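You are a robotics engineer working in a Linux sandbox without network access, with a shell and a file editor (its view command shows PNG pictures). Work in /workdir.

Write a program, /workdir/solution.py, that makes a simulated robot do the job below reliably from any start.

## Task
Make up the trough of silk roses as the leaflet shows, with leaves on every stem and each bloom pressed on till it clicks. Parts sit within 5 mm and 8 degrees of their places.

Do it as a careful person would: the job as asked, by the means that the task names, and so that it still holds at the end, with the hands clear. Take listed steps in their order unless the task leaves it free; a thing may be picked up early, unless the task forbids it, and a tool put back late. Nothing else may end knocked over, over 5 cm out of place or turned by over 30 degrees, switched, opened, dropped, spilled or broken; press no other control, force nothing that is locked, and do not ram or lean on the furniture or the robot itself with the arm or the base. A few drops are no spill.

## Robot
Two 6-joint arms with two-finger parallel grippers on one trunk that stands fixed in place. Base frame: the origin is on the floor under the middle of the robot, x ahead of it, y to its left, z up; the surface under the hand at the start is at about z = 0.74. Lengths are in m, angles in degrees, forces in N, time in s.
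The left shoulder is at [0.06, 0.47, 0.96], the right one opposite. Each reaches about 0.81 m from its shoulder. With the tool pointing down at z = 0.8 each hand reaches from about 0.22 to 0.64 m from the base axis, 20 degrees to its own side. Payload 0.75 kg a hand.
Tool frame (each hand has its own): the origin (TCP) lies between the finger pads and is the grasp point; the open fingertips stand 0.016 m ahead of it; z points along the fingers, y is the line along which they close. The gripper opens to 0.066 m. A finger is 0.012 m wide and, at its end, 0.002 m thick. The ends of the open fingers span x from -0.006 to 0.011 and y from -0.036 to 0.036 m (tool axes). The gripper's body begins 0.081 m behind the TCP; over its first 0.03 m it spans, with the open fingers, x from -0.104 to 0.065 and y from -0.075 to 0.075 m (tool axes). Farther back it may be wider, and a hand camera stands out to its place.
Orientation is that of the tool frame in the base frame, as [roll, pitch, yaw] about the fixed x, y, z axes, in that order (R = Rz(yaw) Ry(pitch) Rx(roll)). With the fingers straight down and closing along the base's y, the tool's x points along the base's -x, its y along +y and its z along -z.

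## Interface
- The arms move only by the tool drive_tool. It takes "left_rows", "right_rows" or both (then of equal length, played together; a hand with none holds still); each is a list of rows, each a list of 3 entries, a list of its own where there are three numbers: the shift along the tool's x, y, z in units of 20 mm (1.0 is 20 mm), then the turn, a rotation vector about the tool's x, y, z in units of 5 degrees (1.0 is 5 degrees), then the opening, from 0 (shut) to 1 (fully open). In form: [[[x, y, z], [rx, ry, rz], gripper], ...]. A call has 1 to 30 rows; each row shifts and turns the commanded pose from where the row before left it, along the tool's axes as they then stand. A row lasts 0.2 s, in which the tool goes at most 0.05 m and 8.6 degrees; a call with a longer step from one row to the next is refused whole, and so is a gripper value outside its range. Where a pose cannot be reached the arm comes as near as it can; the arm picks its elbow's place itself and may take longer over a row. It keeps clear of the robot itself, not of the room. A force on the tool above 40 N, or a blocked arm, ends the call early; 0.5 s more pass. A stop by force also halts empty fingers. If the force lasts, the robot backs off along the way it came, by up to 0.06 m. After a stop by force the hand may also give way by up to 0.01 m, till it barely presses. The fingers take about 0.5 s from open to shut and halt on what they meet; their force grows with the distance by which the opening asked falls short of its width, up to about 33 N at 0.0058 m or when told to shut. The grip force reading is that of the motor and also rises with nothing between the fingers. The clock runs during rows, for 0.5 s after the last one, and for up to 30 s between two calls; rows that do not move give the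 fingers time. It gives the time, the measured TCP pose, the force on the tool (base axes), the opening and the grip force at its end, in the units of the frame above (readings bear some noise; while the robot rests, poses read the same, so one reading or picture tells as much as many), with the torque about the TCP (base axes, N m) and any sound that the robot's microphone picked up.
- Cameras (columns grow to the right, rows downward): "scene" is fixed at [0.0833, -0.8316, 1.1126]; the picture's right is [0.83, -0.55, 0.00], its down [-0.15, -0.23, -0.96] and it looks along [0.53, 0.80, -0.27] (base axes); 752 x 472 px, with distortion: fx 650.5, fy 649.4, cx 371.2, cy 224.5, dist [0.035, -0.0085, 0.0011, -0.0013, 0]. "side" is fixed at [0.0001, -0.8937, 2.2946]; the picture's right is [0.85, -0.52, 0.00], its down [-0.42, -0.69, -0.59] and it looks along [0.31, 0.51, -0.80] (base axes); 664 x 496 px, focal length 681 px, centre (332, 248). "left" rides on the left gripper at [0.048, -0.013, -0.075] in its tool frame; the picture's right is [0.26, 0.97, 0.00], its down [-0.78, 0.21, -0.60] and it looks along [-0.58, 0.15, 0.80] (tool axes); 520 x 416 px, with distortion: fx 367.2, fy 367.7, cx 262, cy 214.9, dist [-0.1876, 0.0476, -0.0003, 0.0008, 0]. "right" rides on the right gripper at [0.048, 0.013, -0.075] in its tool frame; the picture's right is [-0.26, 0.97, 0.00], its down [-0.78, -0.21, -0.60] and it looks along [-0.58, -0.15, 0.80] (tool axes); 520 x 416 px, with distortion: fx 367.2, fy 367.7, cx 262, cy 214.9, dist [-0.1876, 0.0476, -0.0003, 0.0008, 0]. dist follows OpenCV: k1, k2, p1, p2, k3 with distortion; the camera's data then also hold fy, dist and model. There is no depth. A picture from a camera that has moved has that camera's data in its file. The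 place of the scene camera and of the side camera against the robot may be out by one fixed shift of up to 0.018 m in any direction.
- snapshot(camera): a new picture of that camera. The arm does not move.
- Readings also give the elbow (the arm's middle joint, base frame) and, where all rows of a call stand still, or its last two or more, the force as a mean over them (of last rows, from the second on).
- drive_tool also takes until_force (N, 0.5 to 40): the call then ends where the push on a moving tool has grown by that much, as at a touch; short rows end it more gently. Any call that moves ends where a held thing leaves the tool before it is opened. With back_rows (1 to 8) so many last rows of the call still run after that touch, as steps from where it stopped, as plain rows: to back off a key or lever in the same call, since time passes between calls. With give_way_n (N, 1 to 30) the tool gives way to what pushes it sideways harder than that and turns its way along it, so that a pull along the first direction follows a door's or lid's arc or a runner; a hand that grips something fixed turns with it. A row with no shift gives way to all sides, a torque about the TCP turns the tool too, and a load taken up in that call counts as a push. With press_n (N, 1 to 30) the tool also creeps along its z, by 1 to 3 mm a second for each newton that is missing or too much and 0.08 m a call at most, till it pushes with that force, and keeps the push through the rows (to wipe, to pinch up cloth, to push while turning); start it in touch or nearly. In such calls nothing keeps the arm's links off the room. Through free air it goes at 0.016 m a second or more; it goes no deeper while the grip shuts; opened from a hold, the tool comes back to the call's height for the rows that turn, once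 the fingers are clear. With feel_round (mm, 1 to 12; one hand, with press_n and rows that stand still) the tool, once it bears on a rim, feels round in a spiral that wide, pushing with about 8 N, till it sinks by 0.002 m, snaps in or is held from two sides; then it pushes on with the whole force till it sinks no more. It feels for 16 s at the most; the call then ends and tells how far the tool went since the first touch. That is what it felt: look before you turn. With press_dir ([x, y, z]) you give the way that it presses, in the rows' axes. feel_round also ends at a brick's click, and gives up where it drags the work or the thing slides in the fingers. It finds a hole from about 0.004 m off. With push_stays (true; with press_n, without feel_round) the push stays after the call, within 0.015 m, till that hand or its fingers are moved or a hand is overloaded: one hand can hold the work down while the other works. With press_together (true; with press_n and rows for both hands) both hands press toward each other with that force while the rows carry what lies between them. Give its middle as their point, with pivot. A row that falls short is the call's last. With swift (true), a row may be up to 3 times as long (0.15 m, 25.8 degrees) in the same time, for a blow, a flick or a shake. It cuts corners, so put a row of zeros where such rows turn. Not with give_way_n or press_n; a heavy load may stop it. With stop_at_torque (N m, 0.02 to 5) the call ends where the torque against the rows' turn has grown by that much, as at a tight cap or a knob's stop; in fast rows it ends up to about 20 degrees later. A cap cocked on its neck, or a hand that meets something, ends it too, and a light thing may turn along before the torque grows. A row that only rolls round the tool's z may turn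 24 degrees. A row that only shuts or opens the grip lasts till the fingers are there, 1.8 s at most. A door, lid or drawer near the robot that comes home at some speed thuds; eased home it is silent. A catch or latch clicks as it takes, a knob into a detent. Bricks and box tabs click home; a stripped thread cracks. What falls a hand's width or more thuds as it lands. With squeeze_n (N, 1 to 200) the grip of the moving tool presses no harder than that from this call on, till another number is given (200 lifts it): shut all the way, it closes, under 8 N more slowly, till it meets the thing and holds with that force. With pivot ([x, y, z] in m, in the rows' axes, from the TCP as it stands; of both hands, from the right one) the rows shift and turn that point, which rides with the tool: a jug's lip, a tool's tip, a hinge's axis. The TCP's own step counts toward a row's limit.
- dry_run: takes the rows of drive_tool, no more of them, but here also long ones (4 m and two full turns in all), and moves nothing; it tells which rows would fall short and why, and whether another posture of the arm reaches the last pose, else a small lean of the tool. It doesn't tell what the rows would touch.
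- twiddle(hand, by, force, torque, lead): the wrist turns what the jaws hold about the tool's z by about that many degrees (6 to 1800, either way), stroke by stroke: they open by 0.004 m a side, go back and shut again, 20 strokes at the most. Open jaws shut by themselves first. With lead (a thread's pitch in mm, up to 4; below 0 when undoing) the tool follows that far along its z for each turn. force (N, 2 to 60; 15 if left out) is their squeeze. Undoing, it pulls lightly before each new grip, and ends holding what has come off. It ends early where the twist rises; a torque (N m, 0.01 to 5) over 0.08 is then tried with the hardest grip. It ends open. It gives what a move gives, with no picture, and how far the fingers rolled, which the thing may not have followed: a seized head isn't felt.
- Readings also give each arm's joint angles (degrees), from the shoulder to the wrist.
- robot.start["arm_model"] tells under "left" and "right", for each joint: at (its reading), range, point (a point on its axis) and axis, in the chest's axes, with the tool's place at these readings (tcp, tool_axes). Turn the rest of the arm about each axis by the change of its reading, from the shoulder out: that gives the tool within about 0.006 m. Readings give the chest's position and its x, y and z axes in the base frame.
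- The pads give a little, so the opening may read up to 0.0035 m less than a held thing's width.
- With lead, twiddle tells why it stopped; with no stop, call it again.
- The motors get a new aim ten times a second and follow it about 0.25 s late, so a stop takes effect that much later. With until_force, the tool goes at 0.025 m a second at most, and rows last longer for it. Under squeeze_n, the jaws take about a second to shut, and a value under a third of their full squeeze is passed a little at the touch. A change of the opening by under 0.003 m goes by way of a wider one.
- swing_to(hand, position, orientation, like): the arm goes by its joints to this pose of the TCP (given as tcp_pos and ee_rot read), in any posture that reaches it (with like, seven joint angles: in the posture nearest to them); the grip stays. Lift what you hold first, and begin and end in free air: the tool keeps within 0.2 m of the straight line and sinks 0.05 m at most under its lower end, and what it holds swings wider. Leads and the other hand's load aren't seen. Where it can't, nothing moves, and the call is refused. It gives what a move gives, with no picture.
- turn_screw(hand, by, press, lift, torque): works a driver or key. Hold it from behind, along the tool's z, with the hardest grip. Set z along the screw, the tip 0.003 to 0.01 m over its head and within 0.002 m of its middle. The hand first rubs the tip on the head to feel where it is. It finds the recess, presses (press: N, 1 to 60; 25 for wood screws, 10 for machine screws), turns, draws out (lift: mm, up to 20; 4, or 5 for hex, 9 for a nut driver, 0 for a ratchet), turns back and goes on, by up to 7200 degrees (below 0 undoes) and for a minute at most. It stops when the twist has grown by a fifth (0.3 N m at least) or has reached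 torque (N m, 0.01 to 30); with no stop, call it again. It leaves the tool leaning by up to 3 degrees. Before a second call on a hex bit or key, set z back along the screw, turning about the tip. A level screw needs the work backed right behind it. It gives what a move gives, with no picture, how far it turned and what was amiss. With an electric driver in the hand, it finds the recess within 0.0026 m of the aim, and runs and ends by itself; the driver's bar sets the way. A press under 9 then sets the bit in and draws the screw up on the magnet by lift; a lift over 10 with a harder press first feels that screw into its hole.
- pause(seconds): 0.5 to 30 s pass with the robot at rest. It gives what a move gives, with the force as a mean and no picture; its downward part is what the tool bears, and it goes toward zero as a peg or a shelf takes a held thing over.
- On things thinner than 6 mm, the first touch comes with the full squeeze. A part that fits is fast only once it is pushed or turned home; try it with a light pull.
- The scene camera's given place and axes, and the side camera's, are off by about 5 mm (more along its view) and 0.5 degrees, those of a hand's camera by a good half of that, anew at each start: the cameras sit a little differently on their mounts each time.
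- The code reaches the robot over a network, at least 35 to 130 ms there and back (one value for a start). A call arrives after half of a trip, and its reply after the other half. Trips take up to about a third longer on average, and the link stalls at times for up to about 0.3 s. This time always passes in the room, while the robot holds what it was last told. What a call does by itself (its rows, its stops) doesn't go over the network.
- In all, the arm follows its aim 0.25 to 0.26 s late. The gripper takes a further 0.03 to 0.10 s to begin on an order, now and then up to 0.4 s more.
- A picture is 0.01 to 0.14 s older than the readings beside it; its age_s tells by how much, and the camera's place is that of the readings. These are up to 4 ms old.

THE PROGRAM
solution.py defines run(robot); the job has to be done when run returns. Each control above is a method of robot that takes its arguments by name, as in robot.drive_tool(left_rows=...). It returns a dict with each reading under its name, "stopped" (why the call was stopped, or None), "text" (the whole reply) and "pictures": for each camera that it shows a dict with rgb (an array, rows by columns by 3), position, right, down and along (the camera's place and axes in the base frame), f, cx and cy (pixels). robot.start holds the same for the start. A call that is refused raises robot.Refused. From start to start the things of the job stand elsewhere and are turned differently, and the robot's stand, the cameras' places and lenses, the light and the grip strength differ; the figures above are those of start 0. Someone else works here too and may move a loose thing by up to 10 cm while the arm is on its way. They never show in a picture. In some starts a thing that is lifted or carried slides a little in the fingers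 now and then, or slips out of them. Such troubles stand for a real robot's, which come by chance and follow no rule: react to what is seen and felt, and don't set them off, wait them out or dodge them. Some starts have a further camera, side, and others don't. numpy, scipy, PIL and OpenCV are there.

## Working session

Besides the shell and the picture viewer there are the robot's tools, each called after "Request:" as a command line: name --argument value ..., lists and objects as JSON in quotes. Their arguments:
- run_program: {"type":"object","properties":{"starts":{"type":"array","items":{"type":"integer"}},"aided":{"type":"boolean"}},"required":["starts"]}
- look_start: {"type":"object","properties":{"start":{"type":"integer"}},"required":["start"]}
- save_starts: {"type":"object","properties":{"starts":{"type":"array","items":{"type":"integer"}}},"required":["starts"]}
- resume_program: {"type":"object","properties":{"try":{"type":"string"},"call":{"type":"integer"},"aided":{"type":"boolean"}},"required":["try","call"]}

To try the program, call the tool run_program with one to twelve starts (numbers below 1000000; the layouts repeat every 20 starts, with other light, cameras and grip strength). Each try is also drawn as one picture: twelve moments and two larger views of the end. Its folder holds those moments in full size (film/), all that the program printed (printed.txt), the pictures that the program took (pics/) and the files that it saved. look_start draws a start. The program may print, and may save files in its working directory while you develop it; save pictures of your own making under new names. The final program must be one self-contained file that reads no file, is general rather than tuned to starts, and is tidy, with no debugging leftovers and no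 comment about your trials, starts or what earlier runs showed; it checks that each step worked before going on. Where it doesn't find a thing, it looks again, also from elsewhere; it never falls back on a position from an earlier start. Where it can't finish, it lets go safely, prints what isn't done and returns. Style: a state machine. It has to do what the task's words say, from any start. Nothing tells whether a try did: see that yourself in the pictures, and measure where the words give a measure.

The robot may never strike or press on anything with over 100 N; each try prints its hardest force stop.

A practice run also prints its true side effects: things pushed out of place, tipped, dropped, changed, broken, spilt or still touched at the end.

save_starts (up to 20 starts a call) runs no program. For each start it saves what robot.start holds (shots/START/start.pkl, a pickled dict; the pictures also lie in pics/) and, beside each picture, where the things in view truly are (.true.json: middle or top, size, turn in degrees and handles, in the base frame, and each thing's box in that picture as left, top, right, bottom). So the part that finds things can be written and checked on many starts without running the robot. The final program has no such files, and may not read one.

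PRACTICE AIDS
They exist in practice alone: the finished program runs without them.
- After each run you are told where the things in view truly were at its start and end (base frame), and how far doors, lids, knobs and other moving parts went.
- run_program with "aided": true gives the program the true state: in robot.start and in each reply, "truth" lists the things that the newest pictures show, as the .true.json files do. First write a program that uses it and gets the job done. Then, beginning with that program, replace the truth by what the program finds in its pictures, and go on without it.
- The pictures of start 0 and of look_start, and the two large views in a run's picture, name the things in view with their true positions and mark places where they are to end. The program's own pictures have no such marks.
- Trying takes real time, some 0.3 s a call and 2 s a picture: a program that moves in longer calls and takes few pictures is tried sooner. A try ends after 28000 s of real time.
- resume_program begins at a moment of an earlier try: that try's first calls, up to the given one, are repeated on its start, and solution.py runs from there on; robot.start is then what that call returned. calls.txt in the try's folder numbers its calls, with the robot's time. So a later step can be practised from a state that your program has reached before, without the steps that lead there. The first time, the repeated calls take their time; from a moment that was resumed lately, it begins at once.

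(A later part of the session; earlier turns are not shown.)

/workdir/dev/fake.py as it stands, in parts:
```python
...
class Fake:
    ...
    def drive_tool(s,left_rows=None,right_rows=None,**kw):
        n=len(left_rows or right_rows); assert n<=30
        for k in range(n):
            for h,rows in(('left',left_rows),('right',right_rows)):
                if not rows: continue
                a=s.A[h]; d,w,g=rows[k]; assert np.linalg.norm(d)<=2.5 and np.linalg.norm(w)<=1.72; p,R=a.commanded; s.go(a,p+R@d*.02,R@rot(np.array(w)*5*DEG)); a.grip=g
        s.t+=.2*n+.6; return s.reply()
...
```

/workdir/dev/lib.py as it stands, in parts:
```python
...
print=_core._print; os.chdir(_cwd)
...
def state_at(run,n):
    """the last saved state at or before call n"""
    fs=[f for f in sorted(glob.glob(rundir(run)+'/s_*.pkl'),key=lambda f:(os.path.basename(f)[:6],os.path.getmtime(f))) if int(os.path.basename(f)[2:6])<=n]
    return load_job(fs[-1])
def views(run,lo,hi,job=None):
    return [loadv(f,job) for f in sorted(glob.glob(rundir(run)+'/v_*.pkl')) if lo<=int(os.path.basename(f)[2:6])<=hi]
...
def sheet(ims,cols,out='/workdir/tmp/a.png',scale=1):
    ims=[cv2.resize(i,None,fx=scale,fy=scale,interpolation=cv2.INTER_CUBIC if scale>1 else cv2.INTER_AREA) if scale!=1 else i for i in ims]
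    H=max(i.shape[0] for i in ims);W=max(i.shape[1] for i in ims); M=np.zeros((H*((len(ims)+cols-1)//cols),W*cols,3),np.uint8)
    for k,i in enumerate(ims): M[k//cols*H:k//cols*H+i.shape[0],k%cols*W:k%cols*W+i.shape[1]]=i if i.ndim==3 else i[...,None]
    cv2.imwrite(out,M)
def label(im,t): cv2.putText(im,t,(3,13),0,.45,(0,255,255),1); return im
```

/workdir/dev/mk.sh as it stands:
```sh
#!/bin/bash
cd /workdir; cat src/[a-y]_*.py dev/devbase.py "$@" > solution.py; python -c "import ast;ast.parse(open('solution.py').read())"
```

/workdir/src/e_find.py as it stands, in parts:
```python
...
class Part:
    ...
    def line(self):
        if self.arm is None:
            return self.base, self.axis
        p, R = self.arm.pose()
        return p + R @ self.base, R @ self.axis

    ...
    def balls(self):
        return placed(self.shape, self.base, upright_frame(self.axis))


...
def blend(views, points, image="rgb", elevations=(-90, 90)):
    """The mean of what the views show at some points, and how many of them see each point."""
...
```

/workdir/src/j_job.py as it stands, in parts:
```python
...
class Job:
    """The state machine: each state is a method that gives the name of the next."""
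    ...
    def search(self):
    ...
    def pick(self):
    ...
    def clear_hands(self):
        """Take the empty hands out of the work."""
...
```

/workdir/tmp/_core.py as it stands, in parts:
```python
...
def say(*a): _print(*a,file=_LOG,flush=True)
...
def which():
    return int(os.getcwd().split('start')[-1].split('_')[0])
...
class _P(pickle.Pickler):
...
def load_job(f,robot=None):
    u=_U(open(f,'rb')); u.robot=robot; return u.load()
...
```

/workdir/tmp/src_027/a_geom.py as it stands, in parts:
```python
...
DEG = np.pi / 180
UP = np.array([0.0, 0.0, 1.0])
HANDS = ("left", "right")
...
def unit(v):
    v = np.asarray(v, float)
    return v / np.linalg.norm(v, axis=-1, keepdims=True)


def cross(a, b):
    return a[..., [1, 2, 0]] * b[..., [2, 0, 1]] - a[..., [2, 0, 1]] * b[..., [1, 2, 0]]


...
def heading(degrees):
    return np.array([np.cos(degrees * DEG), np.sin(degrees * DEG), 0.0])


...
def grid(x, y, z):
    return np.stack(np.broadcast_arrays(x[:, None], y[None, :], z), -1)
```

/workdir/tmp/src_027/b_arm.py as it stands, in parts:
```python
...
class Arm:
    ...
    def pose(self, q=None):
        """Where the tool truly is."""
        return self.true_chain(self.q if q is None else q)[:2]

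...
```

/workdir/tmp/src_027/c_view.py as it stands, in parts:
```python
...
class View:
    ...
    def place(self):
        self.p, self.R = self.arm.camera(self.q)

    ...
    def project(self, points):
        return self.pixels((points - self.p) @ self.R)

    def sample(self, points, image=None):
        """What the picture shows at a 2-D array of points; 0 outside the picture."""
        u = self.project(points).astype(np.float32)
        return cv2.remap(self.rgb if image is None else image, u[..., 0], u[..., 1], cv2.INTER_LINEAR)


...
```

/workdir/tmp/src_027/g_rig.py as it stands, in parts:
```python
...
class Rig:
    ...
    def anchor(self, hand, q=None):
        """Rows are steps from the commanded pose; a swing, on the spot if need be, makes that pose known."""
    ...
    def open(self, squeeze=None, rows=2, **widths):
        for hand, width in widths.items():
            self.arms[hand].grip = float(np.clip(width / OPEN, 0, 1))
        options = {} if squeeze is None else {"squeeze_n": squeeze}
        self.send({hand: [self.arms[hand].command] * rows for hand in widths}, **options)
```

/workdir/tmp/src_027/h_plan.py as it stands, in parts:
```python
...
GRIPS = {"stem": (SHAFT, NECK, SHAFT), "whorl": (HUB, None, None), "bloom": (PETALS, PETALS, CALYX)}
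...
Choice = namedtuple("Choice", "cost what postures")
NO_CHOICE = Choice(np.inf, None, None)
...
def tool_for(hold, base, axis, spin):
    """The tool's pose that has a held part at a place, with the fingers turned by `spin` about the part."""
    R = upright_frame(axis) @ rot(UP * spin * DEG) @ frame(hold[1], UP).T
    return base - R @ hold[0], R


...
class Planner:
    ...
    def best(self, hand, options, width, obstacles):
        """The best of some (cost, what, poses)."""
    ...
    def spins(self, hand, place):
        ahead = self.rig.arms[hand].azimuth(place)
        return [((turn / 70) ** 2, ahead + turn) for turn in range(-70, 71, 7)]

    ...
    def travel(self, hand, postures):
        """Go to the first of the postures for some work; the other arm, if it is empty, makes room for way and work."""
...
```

Request:
resume_program --try "027_start141" --call 659

```text
start 141: the program ran to its end; ended at 1273 s after 35 calls; force stops 0; side effects: none; picture: runs/028_start141/film.png
truly, at the start (base frame, m): stoneware trough middle [0.58, 0.01, 0.778], turned -90.0 degrees; green stem holder middle [0.46, 0.01, 0.776], turned -90.0 degrees; short stem middle [0.55, 0.343, 0.822], turned -90.0 degrees; leaf whorl middle [0.47, 0.405, 0.758], turned -90.0 degrees; medium stem middle [0.551, 0.417, 0.838], turned -90.0 degrees; leaf whorl middle [0.47, 0.33, 0.758], turned -73.0 degrees; long stem middle [0.618, 0.415, 0.853], turned -90.0 degrees; leaf whorl middle [0.47, 0.255, 0.758], turned -56.0 degrees; long stem middle [0.621, 0.271, 0.852], turned -90.0 degrees; leaf whorl middle [0.44, -0.235, 0.758], turned -39.0 degrees; medium stem middle [0.621, 0.345, 0.838], turned -90.0 degrees; leaf whorl middle [0.44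, -0.31, 0.758], turned -22.0 degrees; short stem middle [0.55, 0.271, 0.822], turned -90.0 degrees; leaf whorl middle [0.44, -0.385, 0.758], turned -5.0 degrees; cream rose bloom middle [0.621, -0.235, 0.782], turned -90.0 degrees; red rose bloom middle [0.536, -0.388, 0.782], turned -40.0 degrees
truly, at the end (base frame, m): stoneware trough middle [0.58, 0.01, 0.778], turned -90.0 degrees; green stem holder middle [0.58, 0.01, 0.796], turned -90.0 degrees; short stem middle [0.58, 0.159, 0.853], turned -92.0 degrees; leaf whorl middle [0.578, 0.097, 0.919], turned -135.0 degrees; medium stem middle [0.579, 0.098, 0.868], turned -100.0 degrees; leaf whorl middle [0.58, 0.157, 0.889], turned -51.0 degrees; long stem middle [0.582, 0.041, 0.883], turned -107.0 degrees; leaf whorl middle [0.584, 0.042, 0.949], turned -81.0 degrees; long stem middle [0.578, -0.022, 0.883], turned -99.0 degrees; leaf whorl middle [0.577, -0.138, 0.889], turned 3.0 degrees; medium stem middle [0.581, -0.082, 0.868], turned 117.0 degrees; leaf whorl middle [0.582, -0.084, 0.919], turned 4.0 degrees; short stem middle [0.578, -0.139, 0.853], turned -163.0 degrees; leaf whorl middle [0.577, -0.023, 0.949], turned 60.0 degrees; cream rose bloom middle [0.576, -0.136, 0.935], turned -86.0 degrees; red rose bloom middle [0.577, 0.096, 0.965], turned 83.0 degrees
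left 0 t 1273.0 [ 1.8 -1.5] [-0.9 -5. ] [3.1 0.5] [-2.6 -2.2] [ 4.2 -4.3] [0.1 1.5]
```

```bash
cd /workdir && tail -8 runs/028_start141/log.txt; grep -n -B8 -A6 "thud" runs/022_start114/log.txt | cut -c1-220 | head -40; grep -l "left the tool\|thud" runs/0[12]*/log.txt; grep -h "left the tool\|thud\|slipped" runs/0[12]*/log.txt | cut -c1-200 | head -20
```

```text
676 align->press t=1260 cpu 0.6 w 0.0498 hold [-0.3 -4.4  2.6] dip 35.2  views 3
   call 687 drive_tool t 1264.4 | None | ['heard: snap']
685 press->release t=1264 cpu 0.0 w 0.0498 hold [-0.3 -4.4  2.6] dip 35.2  depth [-0.8  0.5  9.3]
687 release->let_go t=1269 cpu 0.0 w 0.0498 hold [-0.3 -4.4  2.6] dip 35.2 
690 let_go->verify t=1273 cpu 0.1 
694 verify->choose t=1273 cpu 0.0 bloom 3 views 2 top off [-2.5 -2.1 -0. ] foot [-0.3 -0.2] bias [0. 0.]  | 
LEAN [ 1.8 -1.5] [-0.9 -5. ] [3.1 0.5] [-2.6 -2.2] [ 4.2 -4.3] [0.1 1.5]
END left 0 t 1273.0 wall 58
122-577 approach->align t=1043 cpu 0.3 spin -5 [ 48.  42.  88.  45. -64. -35.] [ 42.  24.  87.  30.  22. -40.]
123-579 align->press t=1047 cpu 0.1 w 0.0106 hold [-1.5 -0.  -0.9] dip -12.2  views 2
124-   call 586 drive_tool t 1053.3 | None | ['heard: snap']
125-583 press->release t=1053 cpu 0.1 w 0.0106 hold [-1.5 -0.  -0.9] dip -12.2  depth [-0.   0.8  9. ]
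126-586 release->verify t=1060 cpu 0.1 
127-592 verify->choose t=1060 cpu 0.0 bloom 1 views 2 top off [-1.1 -2.9 -0. ] foot [-1.   0.3] bias [0. 0.]  | 
128-592 choose->pick t=1060 cpu 0.6 ('bloom', 'red', 4) cost 1.2 from [ 0.62  -0.312] right dip 50 spin 66 pass False q [  2.  40.  82.  47.  51. -96.]
129-592 pick->approach t=1075 cpu 0.3 w 0.0512 hold [0.9 0.  1.4] dip 49.8 
130:   call 599 drive_tool t 1079.1 | stopped in row 17 (right hand): the held thing left the tool; the commanded pose is now the measured one | ['heard: thud', 'stopped in row 17 (right hand): the held thing left the to
131-PRINT approach: stopped in row 17 (right hand): the held thing left the tool; the commanded pose is now the measured one
132-598 approach->recover t=1079 cpu 0.4 w 0.0253 hold [0.9 0.  1.4] dip 49.8 
133-599 recover->search t=1095 cpu 0.4 
134-607 search->choose t=1212 cpu 14.4 
135-PRINT choose: no red bloom is found
136-681 choose->recover t=1212 cpu 0.0 
runs/010_start0/log.txt
runs/022_start114/log.txt
runs/027_start141/log.txt
runs/027_start149/log.txt
   call 209 drive_tool t 301.9 | None | ['heard: thud']
   call 599 drive_tool t 1079.1 | stopped in row 17 (right hand): the held thing left the tool; the commanded pose is now the measured one | ['heard: thud', 'stopped in row 17 (right hand): the held t
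PRINT approach: stopped in row 17 (right hand): the held thing left the tool; the commanded pose is now the measured one
   call 883 drive_tool t 1591.9 | None | ['heard: thud']
   call 1016 drive_tool t 1936.2 | stopped in row 3 (left hand): the held thing left the tool; the commanded pose is now the measured one | ['stopped in row 3 (left hand): the held thing left the tool
PRINT straighten: stopped in row 3 (left hand): the held thing left the tool; the commanded pose is now the measured one
```

```bash
cd /workdir && cat > dev/x8.py <<'EOF'
STOP=lambda job,state: state=='choose'
_work=Job.work
def experiment(job,state='survey'):
    _work(job,state)
    rig,scene,pl=job.rig,job.scene,job.planner; rng=np.random.default_rng(which())
    todo=[('stem','short',0),('stem','long',3),('stem','medium',1),('whorl','leaf',0),('whorl','leaf',4),('whorl','leaf',2),('whorl','leaf',5),('bloom','cream',5),('bloom','red',4),('bloom','pink',3),('bloom','cream',4)]
    for kind,sort,slot in todo:
        try:
            parts=[p for p in scene.parts if (p.kind,p.sort,p.slot)==(kind,sort,None)]
            grip=GRIPS[kind][0]; best=NO_CHOICE
            for p in parts:
                hand='left' if p.base[1]>0 else 'right'
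                if kind=='whorl' and (hand=='left')!=(slot<3): continue
                for dip in grip.dips[:2]:
                    c=pl.pick(hand,p,grip,dip)
                    if c.cost<best.cost: best=Choice(c.cost,(p,hand,grip,dip,c.what,False),c.postures)
            job.plan=best; job.steps=[(kind,sort,slot)]; job.pick(); part=job.part; arm=part.arm
            goal=scene.holes[slot]+UP*(.035 if kind=='stem' else .16); b0=part.line()[0]
            share=rng.uniform(.15,.8); place=b0+share*(goal-b0)+np.r_[rng.uniform(-.12,0),0,0]; place[2]=max(place[2],scene.board+.1)
            opts=[(c,None,[tool_for((part.base,part.axis),place,UP,s)]) for c,s in pl.spins(arm.hand,place)]
            ch=pl.best(arm.hand,opts,grip.opening,scene.balls()); pl.travel(arm.hand,ch.postures)
            p,R=arm.pose(); arm.grip=1.0 if kind=='bloom' else .5
            rig.robot.drive_tool(**{arm.hand+'_rows':[[[0,0,0],[0,0,0],arm.grip]]*3})
            say('dropped',kind,sort,place.round(3))
            scene.parts.remove(part); job.part=None; rig.anchor(arm.hand); job.clear_hands()
        except (Trouble,rig.robot.Refused) as e:
            say('TROUBLE',kind,e)
            for h in HANDS: rig.anchor(h)
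            job.part=None; job.clear_hands()
    _state[0]='search'
    with open(f's_{rig.robot.n:04d}_search.pkl','wb') as f: job.views=[]; _P(f).dump(job)
    job.search()
    pic=rig.robot.snapshot(camera='scene')
Job.work=experiment
EOF
dev/mk.sh dev/x8.py
```

```text
(no output)
```

Request:
run_program --starts '[0,1,2,3,4,5]' --aided true

```text
start 0: the program ran to its end; ended at 583 s after 316 calls; force stops 0; side effects: none; picture: runs/029_start0/film.png
truly, at the start (base frame, m): stoneware trough middle [0.58, 0.01, 0.778], turned -90.0 degrees; green stem holder middle [0.46, 0.01, 0.776], turned -90.0 degrees; short stem middle [0.55, 0.343, 0.822], turned -90.0 degrees; leaf whorl middle [0.47, 0.405, 0.758], turned -90.0 degrees; medium stem middle [0.552, 0.416, 0.838], turned -90.0 degrees; leaf whorl middle [0.47, 0.33, 0.758], turned -73.0 degrees; long stem middle [0.618, 0.415, 0.853], turned -90.0 degrees; leaf whorl middle [0.47, 0.255, 0.758], turned -56.0 degrees; long stem middle [0.621, 0.271, 0.852], turned -90.0 degrees; leaf whorl middle [0.44, -0.235, 0.758], turned -39.0 degrees; medium stem middle [0.622, 0.344, 0.838], turned -90.0 degrees; leaf whorl middle [0.44, -0.31, 0.758], turned -22.0 degrees; short stem middle [0.55, 0.271, 0.822], turned -90.0 degrees; leaf whorl middle [0.44, -0.385, 0.758], turned -5.0 degrees; cream rose bloom middle [0.621, -0.235, 0.782], turned -90.0 degrees; red rose bloom middle [0.536, -0.388, 0.782], turned -40.0 degrees
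truly, at the end (base frame, m): stoneware trough middle [0.58, 0.01, 0.778], turned -90.0 degrees; green stem holder middle [0.579, 0.011, 0.796], turned -90.0 degrees; short stem middle [0.272, 0.214, 0.745], turned 127.0 degrees; leaf whorl middle [0.47, 0.405, 0.758], turned -90.0 degrees; medium stem middle [0.629, 0.198, 0.754], turned 79.0 degrees; leaf whorl middle [0.47, 0.33, 0.758], turned -73.0 degrees; long stem middle [0.419, 0.323, 0.761], turned -105.0 degrees; leaf whorl middle [0.47, 0.255, 0.758], turned -56.0 degrees; long stem middle [0.62, 0.271, 0.852], turned -90.0 degrees; leaf whorl middle [0.481, -0.158, 0.758], turned -2.0 degrees; medium stem middle [0.622, 0.345, 0.838], turned -90.0 degrees; leaf whorl middle [0.449, -0.202, 0.76], turned 94.0 degrees; short stem middle [0.55, 0.271, 0.822], turned -90.0 degrees; leaf whorl middle [0.44, -0.385, 0.758], turned -5.0 degrees; cream rose bloom middle [0.466, -0.113, 0.768], turned -120.0 degrees; red rose bloom middle [0.447, -0.166, 0.77], turned 31.0 degrees
left 1 t 572.4

start 1: the program ran to its end; ended at 600 s after 332 calls; force stops 0; side effects: none; picture: runs/029_start1/film.png
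truly, at the start (base frame, m): stoneware trough middle [0.58, 0.01, 0.778], turned -90.0 degrees; green stem holder middle [0.46, 0.01, 0.776], turned -90.0 degrees; short stem middle [0.55, 0.343, 0.822], turned -90.0 degrees; leaf whorl middle [0.47, 0.405, 0.758], turned -90.0 degrees; medium stem middle [0.552, 0.416, 0.838], turned -90.0 degrees; leaf whorl middle [0.47, 0.33, 0.758], turned -73.0 degrees; long stem middle [0.618, 0.415, 0.853], turned -90.0 degrees; leaf whorl middle [0.47, 0.255, 0.758], turned -56.0 degrees; long stem middle [0.621, 0.271, 0.852], turned -90.0 degrees; leaf whorl middle [0.44, -0.235, 0.758], turned -39.0 degrees; medium stem middle [0.622, 0.344, 0.838], turned -90.0 degrees; leaf whorl middle [0.44, -0.31, 0.758], turned -22.0 degrees; short stem middle [0.55, 0.271, 0.822], turned -90.0 degrees; leaf whorl middle [0.44, -0.385, 0.758], turned -5.0 degrees; cream rose bloom middle [0.621, -0.235, 0.782], turned -90.0 degrees; red rose bloom middle [0.536, -0.388, 0.782], turned -40.0 degrees
truly, at the end (base frame, m): stoneware trough middle [0.58, 0.01, 0.778], turned -90.0 degrees; green stem holder middle [0.58, 0.009, 0.796], turned -90.0 degrees; short stem middle [0.528, 0.18, 0.754], turned -34.0 degrees; leaf whorl middle [0.491, 0.229, 0.765], turned -62.0 degrees; medium stem middle [0.555, 0.279, 0.788], turned -106.0 degrees; leaf whorl middle [0.484, 0.145, 0.762], turned -126.0 degrees; long stem middle [0.485, 0.257, 0.759], turned -28.0 degrees; leaf whorl middle [0.47, 0.255, 0.758], turned -55.0 degrees; long stem middle [0.62, 0.271, 0.852], turned -90.0 degrees; leaf whorl middle [0.395, -0.154, 0.758], turned 13.0 degrees; medium stem middle [0.622, 0.344, 0.838], turned -90.0 degrees; leaf whorl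 middle [0.466, -0.247, 0.758], turned 38.0 degrees; short stem middle [0.551, 0.269, 0.823], turned -90.0 degrees; leaf whorl middle [0.44, -0.385, 0.758], turned -5.0 degrees; cream rose bloom middle [0.513, -0.14, 0.77], turned -127.0 degrees; red rose bloom middle [0.473, -0.316, 0.77], turned -30.0 degrees
left 1 t 590.3

start 2: the program ran to its end; ended at 587 s after 324 calls; force stops 0; side effects: none; picture: runs/029_start2/film.png
truly, at the start (base frame, m): stoneware trough middle [0.58, 0.01, 0.778], turned -90.0 degrees; green stem holder middle [0.46, 0.01, 0.776], turned -90.0 degrees; short stem middle [0.55, 0.343, 0.822], turned -90.0 degrees; leaf whorl middle [0.47, 0.405, 0.758], turned -90.0 degrees; medium stem middle [0.551, 0.417, 0.838], turned -90.0 degrees; leaf whorl middle [0.47, 0.33, 0.758], turned -73.0 degrees; long stem middle [0.618, 0.415, 0.853], turned -90.0 degrees; leaf whorl middle [0.47, 0.255, 0.758], turned -56.0 degrees; long stem middle [0.621, 0.271, 0.852], turned -90.0 degrees; leaf whorl middle [0.44, -0.235, 0.758], turned -39.0 degrees; medium stem middle [0.621, 0.345, 0.838], turned -90.0 degrees; leaf whorl middle [0.44, -0.31, 0.758], turned -22.0 degrees; short stem middle [0.55, 0.271, 0.822], turned -90.0 degrees; leaf whorl middle [0.44, -0.385, 0.758], turned -5.0 degrees; cream rose bloom middle [0.621, -0.235, 0.782], turned -90.0 degrees; red rose bloom middle [0.536, -0.388, 0.782], turned -40.0 degrees
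truly, at the end (base frame, m): stoneware trough middle [0.58, 0.01, 0.778], turned -90.0 degrees; green stem holder middle [0.58, 0.01, 0.796], turned -90.0 degrees; short stem middle [0.426, 0.334, 0.754], turned -133.0 degrees; leaf whorl middle [0.47, 0.405, 0.758], turned -90.0 degrees; medium stem middle [0.6, 0.201, 0.754], turned -91.0 degrees; leaf whorl middle [0.378, 0.283, 0.756], turned -74.0 degrees; long stem middle [0.425, 0.124, 0.752], turned -96.0 degrees; leaf whorl middle [0.425, 0.15, 0.76], turned -119.0 degrees; long stem middle [0.62, 0.271, 0.852], turned -90.0 degrees; leaf whorl middle [0.439, -0.235, 0.758], turned -37.0 degrees; medium stem middle [0.621, 0.345, 0.838], turned -90.0 degrees; leaf whorl middle [0.451, -0.223, 0.768], turned 72.0 degrees; short stem middle [0.55, 0.271, 0.822], turned -90.0 degrees; leaf whorl middle [0.44, -0.385, 0.758], turned -5.0 degrees; cream rose bloom middle [0.51, -0.172, 0.77], turned -115.0 degrees; red rose bloom middle [0.514, -0.294, 0.764], turned 179.0 degrees
left 1 t 577.8

start 3: the program ran to its end; ended at 602 s after 317 calls; force stops 0; side effects: none; picture: runs/029_start3/film.png
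truly, at the start (base frame, m): stoneware trough middle [0.58, 0.01, 0.778], turned -90.0 degrees; green stem holder middle [0.46, 0.01, 0.776], turned -90.0 degrees; short stem middle [0.55, 0.343, 0.822], turned -90.0 degrees; leaf whorl middle [0.47, 0.405, 0.758], turned -90.0 degrees; medium stem middle [0.552, 0.416, 0.838], turned -90.0 degrees; leaf whorl middle [0.47, 0.33, 0.758], turned -73.0 degrees; long stem middle [0.618, 0.415, 0.853], turned -90.0 degrees; leaf whorl middle [0.47, 0.255, 0.758], turned -56.0 degrees; long stem middle [0.621, 0.271, 0.852], turned -90.0 degrees; leaf whorl middle [0.44, -0.235, 0.758], turned -39.0 degrees; medium stem middle [0.622, 0.344, 0.838], turned -90.0 degrees; leaf whorl middle [0.44, -0.31, 0.758], turned -22.0 degrees; short stem middle [0.55, 0.271, 0.822], turned -90.0 degrees; leaf whorl middle [0.44, -0.385, 0.758], turned -5.0 degrees; cream rose bloom middle [0.621, -0.235, 0.782], turned -90.0 degrees; red rose bloom middle [0.536, -0.388, 0.782], turned -40.0 degrees
truly, at the end (base frame, m): stoneware trough middle [0.58, 0.01, 0.778], turned -90.0 degrees; green stem holder middle [0.58, 0.01, 0.796], turned -90.0 degrees; short stem middle [0.473, 0.37, 0.754], turned -53.0 degrees; leaf whorl middle [0.419, 0.293, 0.758], turned -113.0 degrees; medium stem middle [0.454, 0.289, 0.754], turned -52.0 degrees; leaf whorl middle [0.456, 0.212, 0.76], turned -130.0 degrees; long stem middle [0.413, 0.05, 0.753], turned 47.0 degrees; leaf whorl middle [0.47, 0.254, 0.758], turned -54.0 degrees; long stem middle [0.62, 0.271, 0.852], turned -90.0 degrees; leaf whorl middle [0.423, -0.137, 0.758], turned 3.0 degrees; medium stem middle [0.622, 0.345, 0.838], turned -90.0 degrees; leaf whorl middle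 [0.45, -0.238, 0.761], turned 42.0 degrees; short stem middle [0.55, 0.271, 0.822], turned -90.0 degrees; leaf whorl middle [0.44, -0.385, 0.758], turned -5.0 degrees; cream rose bloom middle [0.659, -0.211, 0.764], turned -118.0 degrees; red rose bloom middle [0.509, -0.286, 0.77], turned 22.0 degrees
left 1 t 592.8

start 4: the program ran to its end; ended at 598 s after 326 calls; force stops 0; side effects: none; picture: runs/029_start4/film.png
truly, at the start (base frame, m): stoneware trough middle [0.578, 0.006, 0.778], turned -90.0 degrees; green stem holder middle [0.458, 0.006, 0.776], turned -90.0 degrees; short stem middle [0.549, 0.339, 0.822], turned -90.0 degrees; leaf whorl middle [0.469, 0.401, 0.758], turned -90.0 degrees; medium stem middle [0.551, 0.412, 0.838], turned -90.0 degrees; leaf whorl middle [0.469, 0.326, 0.758], turned -73.0 degrees; long stem middle [0.617, 0.41, 0.853], turned -90.0 degrees; leaf whorl middle [0.469, 0.251, 0.758], turned -56.0 degrees; long stem middle [0.619, 0.266, 0.852], turned -90.0 degrees; leaf whorl middle [0.437, -0.239, 0.758], turned -39.0 degrees; medium stem middle [0.621, 0.34, 0.838], turned -90.0 degrees; leaf whorl middle [0.436, -0.314, 0.758], turned -22.0 degrees; short stem middle [0.549, 0.267, 0.822], turned -90.0 degrees; leaf whorl middle [0.436, -0.389, 0.758], turned -5.0 degrees; cream rose bloom middle [0.618, -0.24, 0.782], turned -90.0 degrees; red rose bloom middle [0.532, -0.392, 0.782], turned -40.0 degrees
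truly, at the end (base frame, m): stoneware trough middle [0.578, 0.005, 0.778], turned -90.0 degrees; green stem holder middle [0.577, 0.005, 0.796], turned -90.0 degrees; short stem middle [0.483, 0.128, 0.754], turned -24.0 degrees; leaf whorl middle [0.469, 0.401, 0.758], turned -90.0 degrees; medium stem middle [0.582, 0.24, 0.754], turned -94.0 degrees; leaf whorl middle [0.489, 0.107, 0.763], turned -127.0 degrees; long stem middle [0.435, 0.127, 0.758], turned -148.0 degrees; leaf whorl middle [0.446, 0.182, 0.758], turned -109.0 degrees; long stem middle [0.619, 0.266, 0.852], turned -90.0 degrees; leaf whorl middle [0.437, -0.239, 0.758], turned -39.0 degrees; medium stem middle [0.621, 0.34, 0.838], turned -90.0 degrees; leaf whorl middle [0.474, -0.242, 0.761], turned -70.0 degrees; short stem middle [0.549, 0.267, 0.822], turned -90.0 degrees; leaf whorl middle [0.456, -0.186, 0.758], turned -31.0 degrees; cream rose bloom middle [0.503, -0.14, 0.768], turned -4.0 degrees; red rose bloom middle [0.434, -0.099, 0.765], turned -159.0 degrees
left 1 t 588.8

start 5: the program ran to its end; ended at 601 s after 331 calls; force stops 0; side effects: none; picture: runs/029_start5/film.png
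truly, at the start (base frame, m): stoneware trough middle [0.58, 0.01, 0.778], turned -90.0 degrees; green stem holder middle [0.46, 0.01, 0.776], turned -90.0 degrees; short stem middle [0.55, 0.343, 0.822], turned -90.0 degrees; leaf whorl middle [0.47, 0.405, 0.758], turned -90.0 degrees; medium stem middle [0.551, 0.417, 0.838], turned -90.0 degrees; leaf whorl middle [0.47, 0.33, 0.758], turned -73.0 degrees; long stem middle [0.618, 0.415, 0.853], turned -90.0 degrees; leaf whorl middle [0.47, 0.255, 0.758], turned -56.0 degrees; long stem middle [0.621, 0.271, 0.852], turned -90.0 degrees; leaf whorl middle [0.44, -0.235, 0.758], turned -39.0 degrees; medium stem middle [0.621, 0.345, 0.838], turned -90.0 degrees; leaf whorl middle [0.44, -0.31, 0.758], turned -22.0 degrees; short stem middle [0.55, 0.271, 0.822], turned -90.0 degrees; leaf whorl middle [0.44, -0.385, 0.758], turned -5.0 degrees; cream rose bloom middle [0.621, -0.235, 0.782], turned -90.0 degrees; red rose bloom middle [0.536, -0.388, 0.782], turned -40.0 degrees
truly, at the end (base frame, m): stoneware trough middle [0.58, 0.01, 0.778], turned -90.0 degrees; green stem holder middle [0.58, 0.01, 0.796], turned -90.0 degrees; short stem middle [0.495, 0.272, 0.754], turned 62.0 degrees; leaf whorl middle [0.47, 0.405, 0.758], turned -90.0 degrees; medium stem middle [0.548, 0.378, 0.788], turned -78.0 degrees; leaf whorl middle [0.401, 0.259, 0.758], turned -79.0 degrees; long stem middle [0.415, 0.196, 0.752], turned -86.0 degrees; leaf whorl middle [0.44, 0.131, 0.758], turned -112.0 degrees; long stem middle [0.62, 0.271, 0.852], turned -90.0 degrees; leaf whorl middle [0.466, -0.207, 0.758], turned 11.0 degrees; medium stem middle [0.621, 0.345, 0.838], turned -90.0 degrees; leaf whorl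 middle [0.422, -0.264, 0.76], turned -143.0 degrees; short stem middle [0.55, 0.271, 0.822], turned -90.0 degrees; leaf whorl middle [0.44, -0.385, 0.758], turned -5.0 degrees; cream rose bloom middle [0.511, -0.154, 0.77], turned -113.0 degrees; red rose bloom middle [0.457, -0.292, 0.768], turned -57.0 degrees
left 1 t 590.9
```

```bash
cd /workdir/dev && cat > f1.py <<'EOF'
from lib import *
ims=[]
for st in range(6):
    d=f'/workdir/runs/029_start{st}'; f=sorted(glob.glob(d+'/s_*_search.pkl'))[-1]; job=load_job(f); n=int(os.path.basename(f)[2:6])
    V=views(d,n,9999,job); T={}
    for v in V:
        t=v.d['truth']; 
        for x in (t.get('things',[]) if isinstance(t,dict) else t): T[tuple(np.round(x['centre'],3))]=x
    print(st,len(V),[ (x['name'].split()[-1][:2],int(x['tilt']),int(x['centre'][2]*1e3)) for x in T.values() if x['tilt']>6])
    if st==0: print(list(T.values())[-1])
    pts=grid(np.arange(.75,.22,-.001),np.arange(.5,-.5,-.001),job.scene.board+.012)
    st_=np.array([np.where((v.sample(pts,v.clear)>.99)[...,None]&(((v.p[2]-pts[...,2])/np.linalg.norm(pts-v.p,axis=-1))>.75)[...,None],v.sample(pts),np.nan) for v in V])
    import warnings; warnings.simplefilter('ignore')
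    im=np.nan_to_num(np.nanmedian(st_,0)); ims.append((255*(im[...,::-1]/255)**.7).astype(np.uint8))
sheet(ims,2,scale=.95)
EOF
python f1.py; grep -h TROUBLE ../runs/029*/log.txt
```

```text
0 36 [('st', 88, 745), ('st', 89, 754), ('st', 101, 761), ('wh', 141, 760), ('bl', 154, 768)]
{'name': 'red rose bloom', 'centre': [0.447, -0.166, 0.77], 'size': [0.048, 0.052, 0.041], 'yaw': 31.0, 'tilt': 0, 'foot_top_z': [0.749, 0.79]}
1 36 [('st', 88, 754), ('wh', 17, 765), ('st', 90, 788), ('wh', 11, 762), ('st', 90, 759)]
2 36 [('st', 88, 754), ('st', 89, 754), ('wh', 19, 756), ('st', 90, 752), ('wh', 7, 760), ('wh', 28, 768), ('bl', 59, 764)]
3 36 [('st', 88, 754), ('st', 89, 754), ('wh', 7, 760), ('st', 88, 753), ('wh', 9, 761), ('bl', 58, 764)]
4 36 [('st', 88, 754), ('st', 89, 754), ('wh', 14, 763), ('st', 93, 758), ('wh', 8, 761), ('bl', 154, 768), ('bl', 58, 765)]
5 36 [('st', 88, 754), ('st', 90, 788), ('st', 90, 752), ('wh', 139, 760), ('bl', 154, 768)]
TROUBLE whorl the leaf whorl isn't where it was
TROUBLE whorl the leaf whorl isn't where it was
TROUBLE whorl the leaf whorl isn't where it was
```

View /workdir/tmp/a.png

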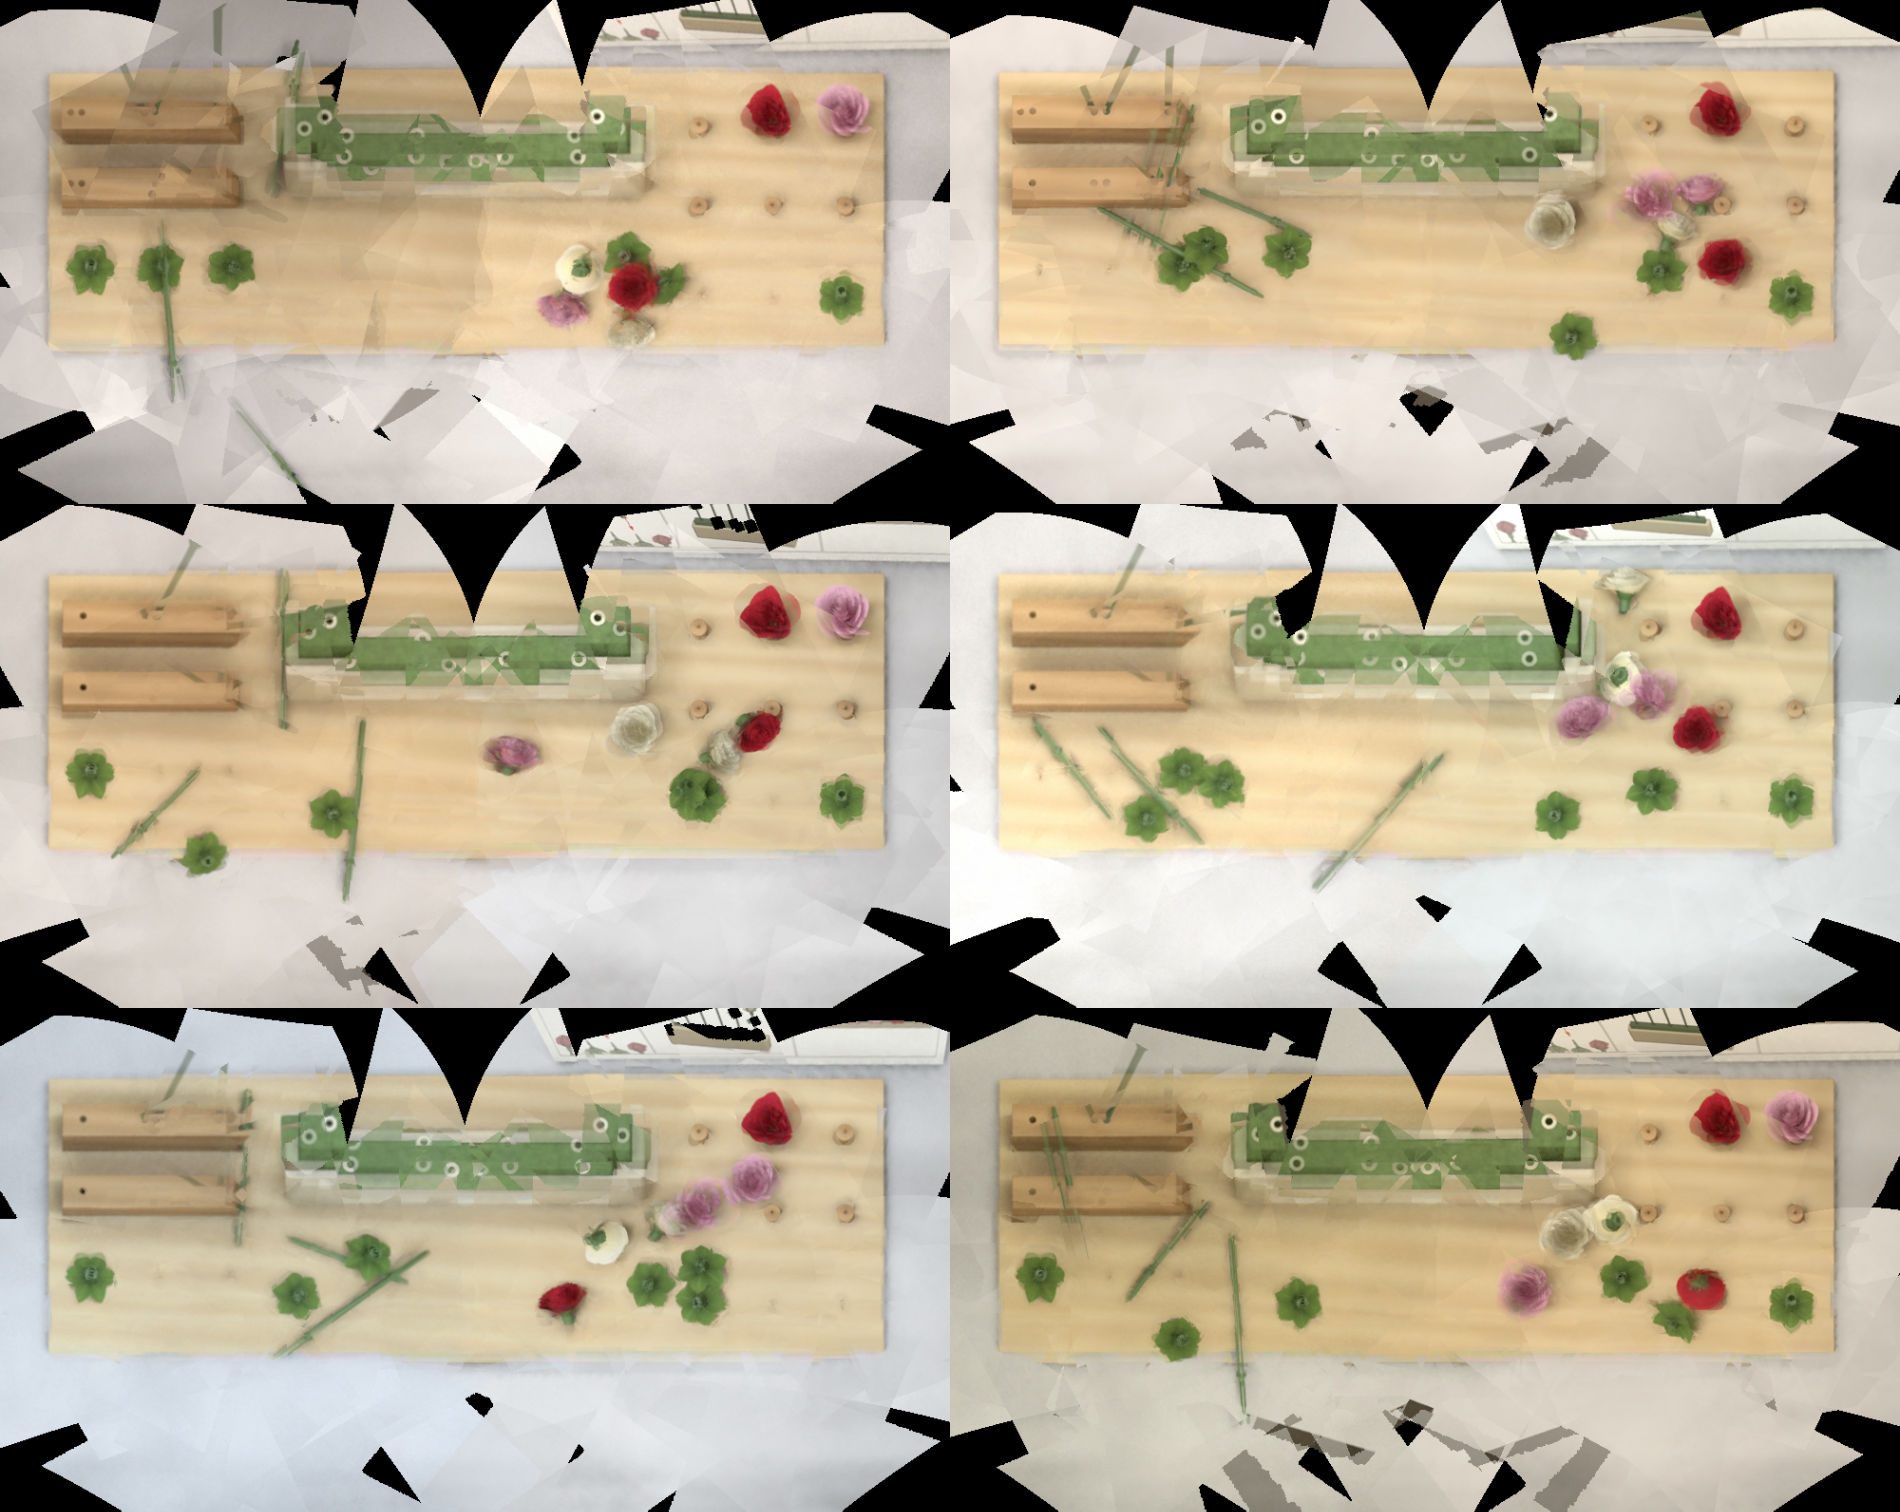

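```bash
cd /workdir/dev && cat > f2.py <<'EOF'
from lib import *
def data(st,run='029'):
    d=f'/workdir/runs/{run}_start{st}'; f=sorted(glob.glob(d+'/s_*_search.pkl'))[-1]; job=load_job(f); n=int(os.path.basename(f)[2:6])
    V=views(d,n,9999,job); T={}
    for v in V:
        t=v.d['truth']
        for x in (t.get('things',[]) if isinstance(t,dict) else t): T[tuple(np.round(x['centre'],3))]=x
    return job,V,list(T.values())
if __name__=='__main__':
  for st in range(6):
    job,V,T=data(st); b=job.scene.board
    V0=views(f'029.{st}',0,60,job); j0=state_at(f'029.{st}',62)
    for hand in HANDS:
        W=[v for v in V0 if v.hand==hand]
        pts=grid(np.arange(.4,.43,.01),np.arange(-.15,.15,.01),b); rgb,c=blend(W,pts); wood=np.median(np.diff(np.log(rgb+10)).reshape(-1,2),0)
        out=[]
        for p in j0.scene.parts:
            if p.kind=='bloom':
                rgb,c=blend(W,p.base+.029*UP+np.array([heading(a) for a in range(0,360,15)])*np.array([.006,.012])[:,None,None],elevations=(15,90))
                if c.min()>0: out.append((p.sort,(np.diff(np.log(rgb+10)).reshape(-1,2).mean(0)-wood).round(2).tolist()))
        print(st,hand,wood.round(2),sorted(out))
  job,V,T=data(2); t=[t for t in T if 'stem' in t['name'] and t['tilt']>80]; print(t[0]); 
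  job,V,T=data(4); print([t for t in T if 'bloom' in t['name']]); job,V,T=data(5); print([t for t in T if t['tilt']>100])
EOF
python f2.py
```

```text
0 left [-0.17 -0.34] [('cream', [0.05999999865889549, 0.05000000074505806]), ('cream', [0.07000000029802322, 0.05999999865889549]), ('pink', [-0.3799999952316284, 0.46000000834465027])]
0 right [-0.15 -0.33] [('cream', [0.03999999910593033, 0.0]), ('cream', [0.03999999910593033, 0.009999999776482582]), ('pink', [-0.4300000071525574, 0.46000000834465027]), ('pink', [-0.38999998569488525, 0.4399999976158142]), ('red', [-1.5700000524520874, 0.47999998927116394]), ('red', [-1.5700000524520874, 0.47999998927116394])]
1 left [-0.16 -0.36] [('cream', [0.05000000074505806, 0.05000000074505806]), ('cream', [0.05000000074505806, 0.05000000074505806]), ('pink', [-0.38999998569488525, 0.46000000834465027])]
1 right [-0.16 -0.34] [('cream', [0.03999999910593033, -0.009999999776482582]), ('cream', [0.03999999910593033, -0.0]), ('pink', [-0.4399999976158142, 0.44999998807907104]), ('pink', [-0.4300000071525574, 0.44999998807907104]), ('red', [-1.5700000524520874, 0.46000000834465027]), ('red', [-1.5399999618530273, 0.46000000834465027])]
2 left [-0.17 -0.35] [('cream', [0.05999999865889549, 0.05000000074505806]), ('pink', [-0.3799999952316284, 0.44999998807907104])]
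2 right [-0.12 -0.29] [('cream', [0.03999999910593033, -0.0]), ('cream', [0.05000000074505806, -0.0]), ('pink', [-0.4399999976158142, 0.46000000834465027]), ('pink', [-0.41999998688697815, 0.46000000834465027]), ('red', [-1.5800000429153442, 0.4699999988079071]), ('red', [-1.559999942779541, 0.4699999988079071])]
3 left [-0.13 -0.34] [('cream', [0.07000000029802322, 0.05000000074505806]), ('cream', [0.07000000029802322, 0.05999999865889549]), ('pink', [-0.3700000047683716, 0.46000000834465027])]
3 right [-0.09 -0.3 ] [('cream', [0.05000000074505806, 0.0]), ('cream', [0.05000000074505806, 0.009999999776482582]), ('pink', [-0.44999998807907104, 0.4699999988079071]), ('pink', [-0.41999998688697815, 0.46000000834465027]), ('red', [-1.5800000429153442, 0.49000000953674316]), ('red', [-1.5700000524520874, 0.49000000953674316])]
4 left [-0.06 -0.24] [('cream', [0.05999999865889549, 0.03999999910593033]), ('pink', [-0.3700000047683716, 0.44999998807907104])]
4 right [-0.09 -0.27] [('cream', [0.03999999910593033, 0.009999999776482582]), ('cream', [0.05000000074505806, 0.0]), ('pink', [-0.4399999976158142, 0.46000000834465027]), ('pink', [-0.4099999964237213, 0.44999998807907104]), ('red', [-1.5499999523162842, 0.49000000953674316]), ('red', [-1.5399999618530273, 0.47999998927116394])]
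5 left [-0.15 -0.43] [('cream', [0.05999999865889549, 0.05999999865889549]), ('cream', [0.05999999865889549, 0.07000000029802322]), ('pink', [-0.3799999952316284, 0.4699999988079071])]
5 right [-0.17 -0.41] [('cream', [0.03999999910593033, 0.019999999552965164]), ('cream', [0.05000000074505806, 0.009999999776482582]), ('pink', [-0.4399999976158142, 0.47999998927116394]), ('pink', [-0.41999998688697815, 0.4699999988079071]), ('red', [-1.5399999618530273, 0.47999998927116394]), ('red', [-1.5099999904632568, 0.47999998927116394])]
{'name': 'short stem', 'centre': [0.426, 0.334, 0.754], 'size': [0.011, 0.011, 0.139], 'yaw': -133.0, 'tilt': 88, 'foot_top_z': [0.744, 0.764]}
[{'name': 'cream rose bloom', 'centre': [0.503, -0.14, 0.768], 'size': [0.048, 0.052, 0.041], 'yaw': -4.0, 'tilt': 154, 'foot_top_z': [0.733, 0.802]}, {'name': 'red rose bloom', 'centre': [0.434, -0.099, 0.765], 'size': [0.048, 0.052, 0.041], 'yaw': -159.0, 'tilt': 58, 'foot_top_z': [0.731, 0.798]}]
[{'name': 'leaf whorl', 'centre': [0.422, -0.264, 0.76], 'size': [0.053, 0.053, 0.018], 'yaw': -143.0, 'tilt': 139, 'foot_top_z': [0.73, 0.789]}, {'name': 'red rose bloom', 'centre': [0.457, -0.292, 0.768], 'size': [0.048, 0.052, 0.041], 'yaw': -57.0, 'tilt': 154, 'foot_top_z': [0.733, 0.802]}]
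```

```bash
cd /workdir/dev && cat > f3.py <<'EOF'
from f2 import *
ims=[]
for st,c in [(3,[.659,-.211,.764]),(4,[.503,-.14,.768]),(2,[.51,-.172,.77]),(4,[.434,-.099,.765]),(5,[.422,-.264,.76])]:
    job,V,T=data(st); c=np.array(c); L=[]
    for v in V:
        u=v.project(c); d=np.linalg.norm(v.p-c)
        if 30<u[0]<490 and 30<u[1]<386 and d<.45 and v.sample(c[None,None],v.clear)[0,0]>.99: L.append((np.arcsin((v.p-c)[2]/d)/DEG,v,d))
    L.sort(key=lambda l:l[0]); L=[L[int(k)] for k in np.linspace(0,len(L)-1,8)]
    for el,v,d in L:
        s=unit(c-v.p); side=unit(cross(s,UP)); up=cross(side,s); k=np.arange(-45,45,.4)*1e-3
        im=v.sample(c+k[None,:,None]*side-k[:,None,None]*up); ims.append(label((255*(im[...,::-1]/255)**.8).astype(np.uint8).copy(),f'{el:.0f} {d:.2f}'))
sheet(ims,8)
EOF
python f3.py
```

```text
(no output)
```

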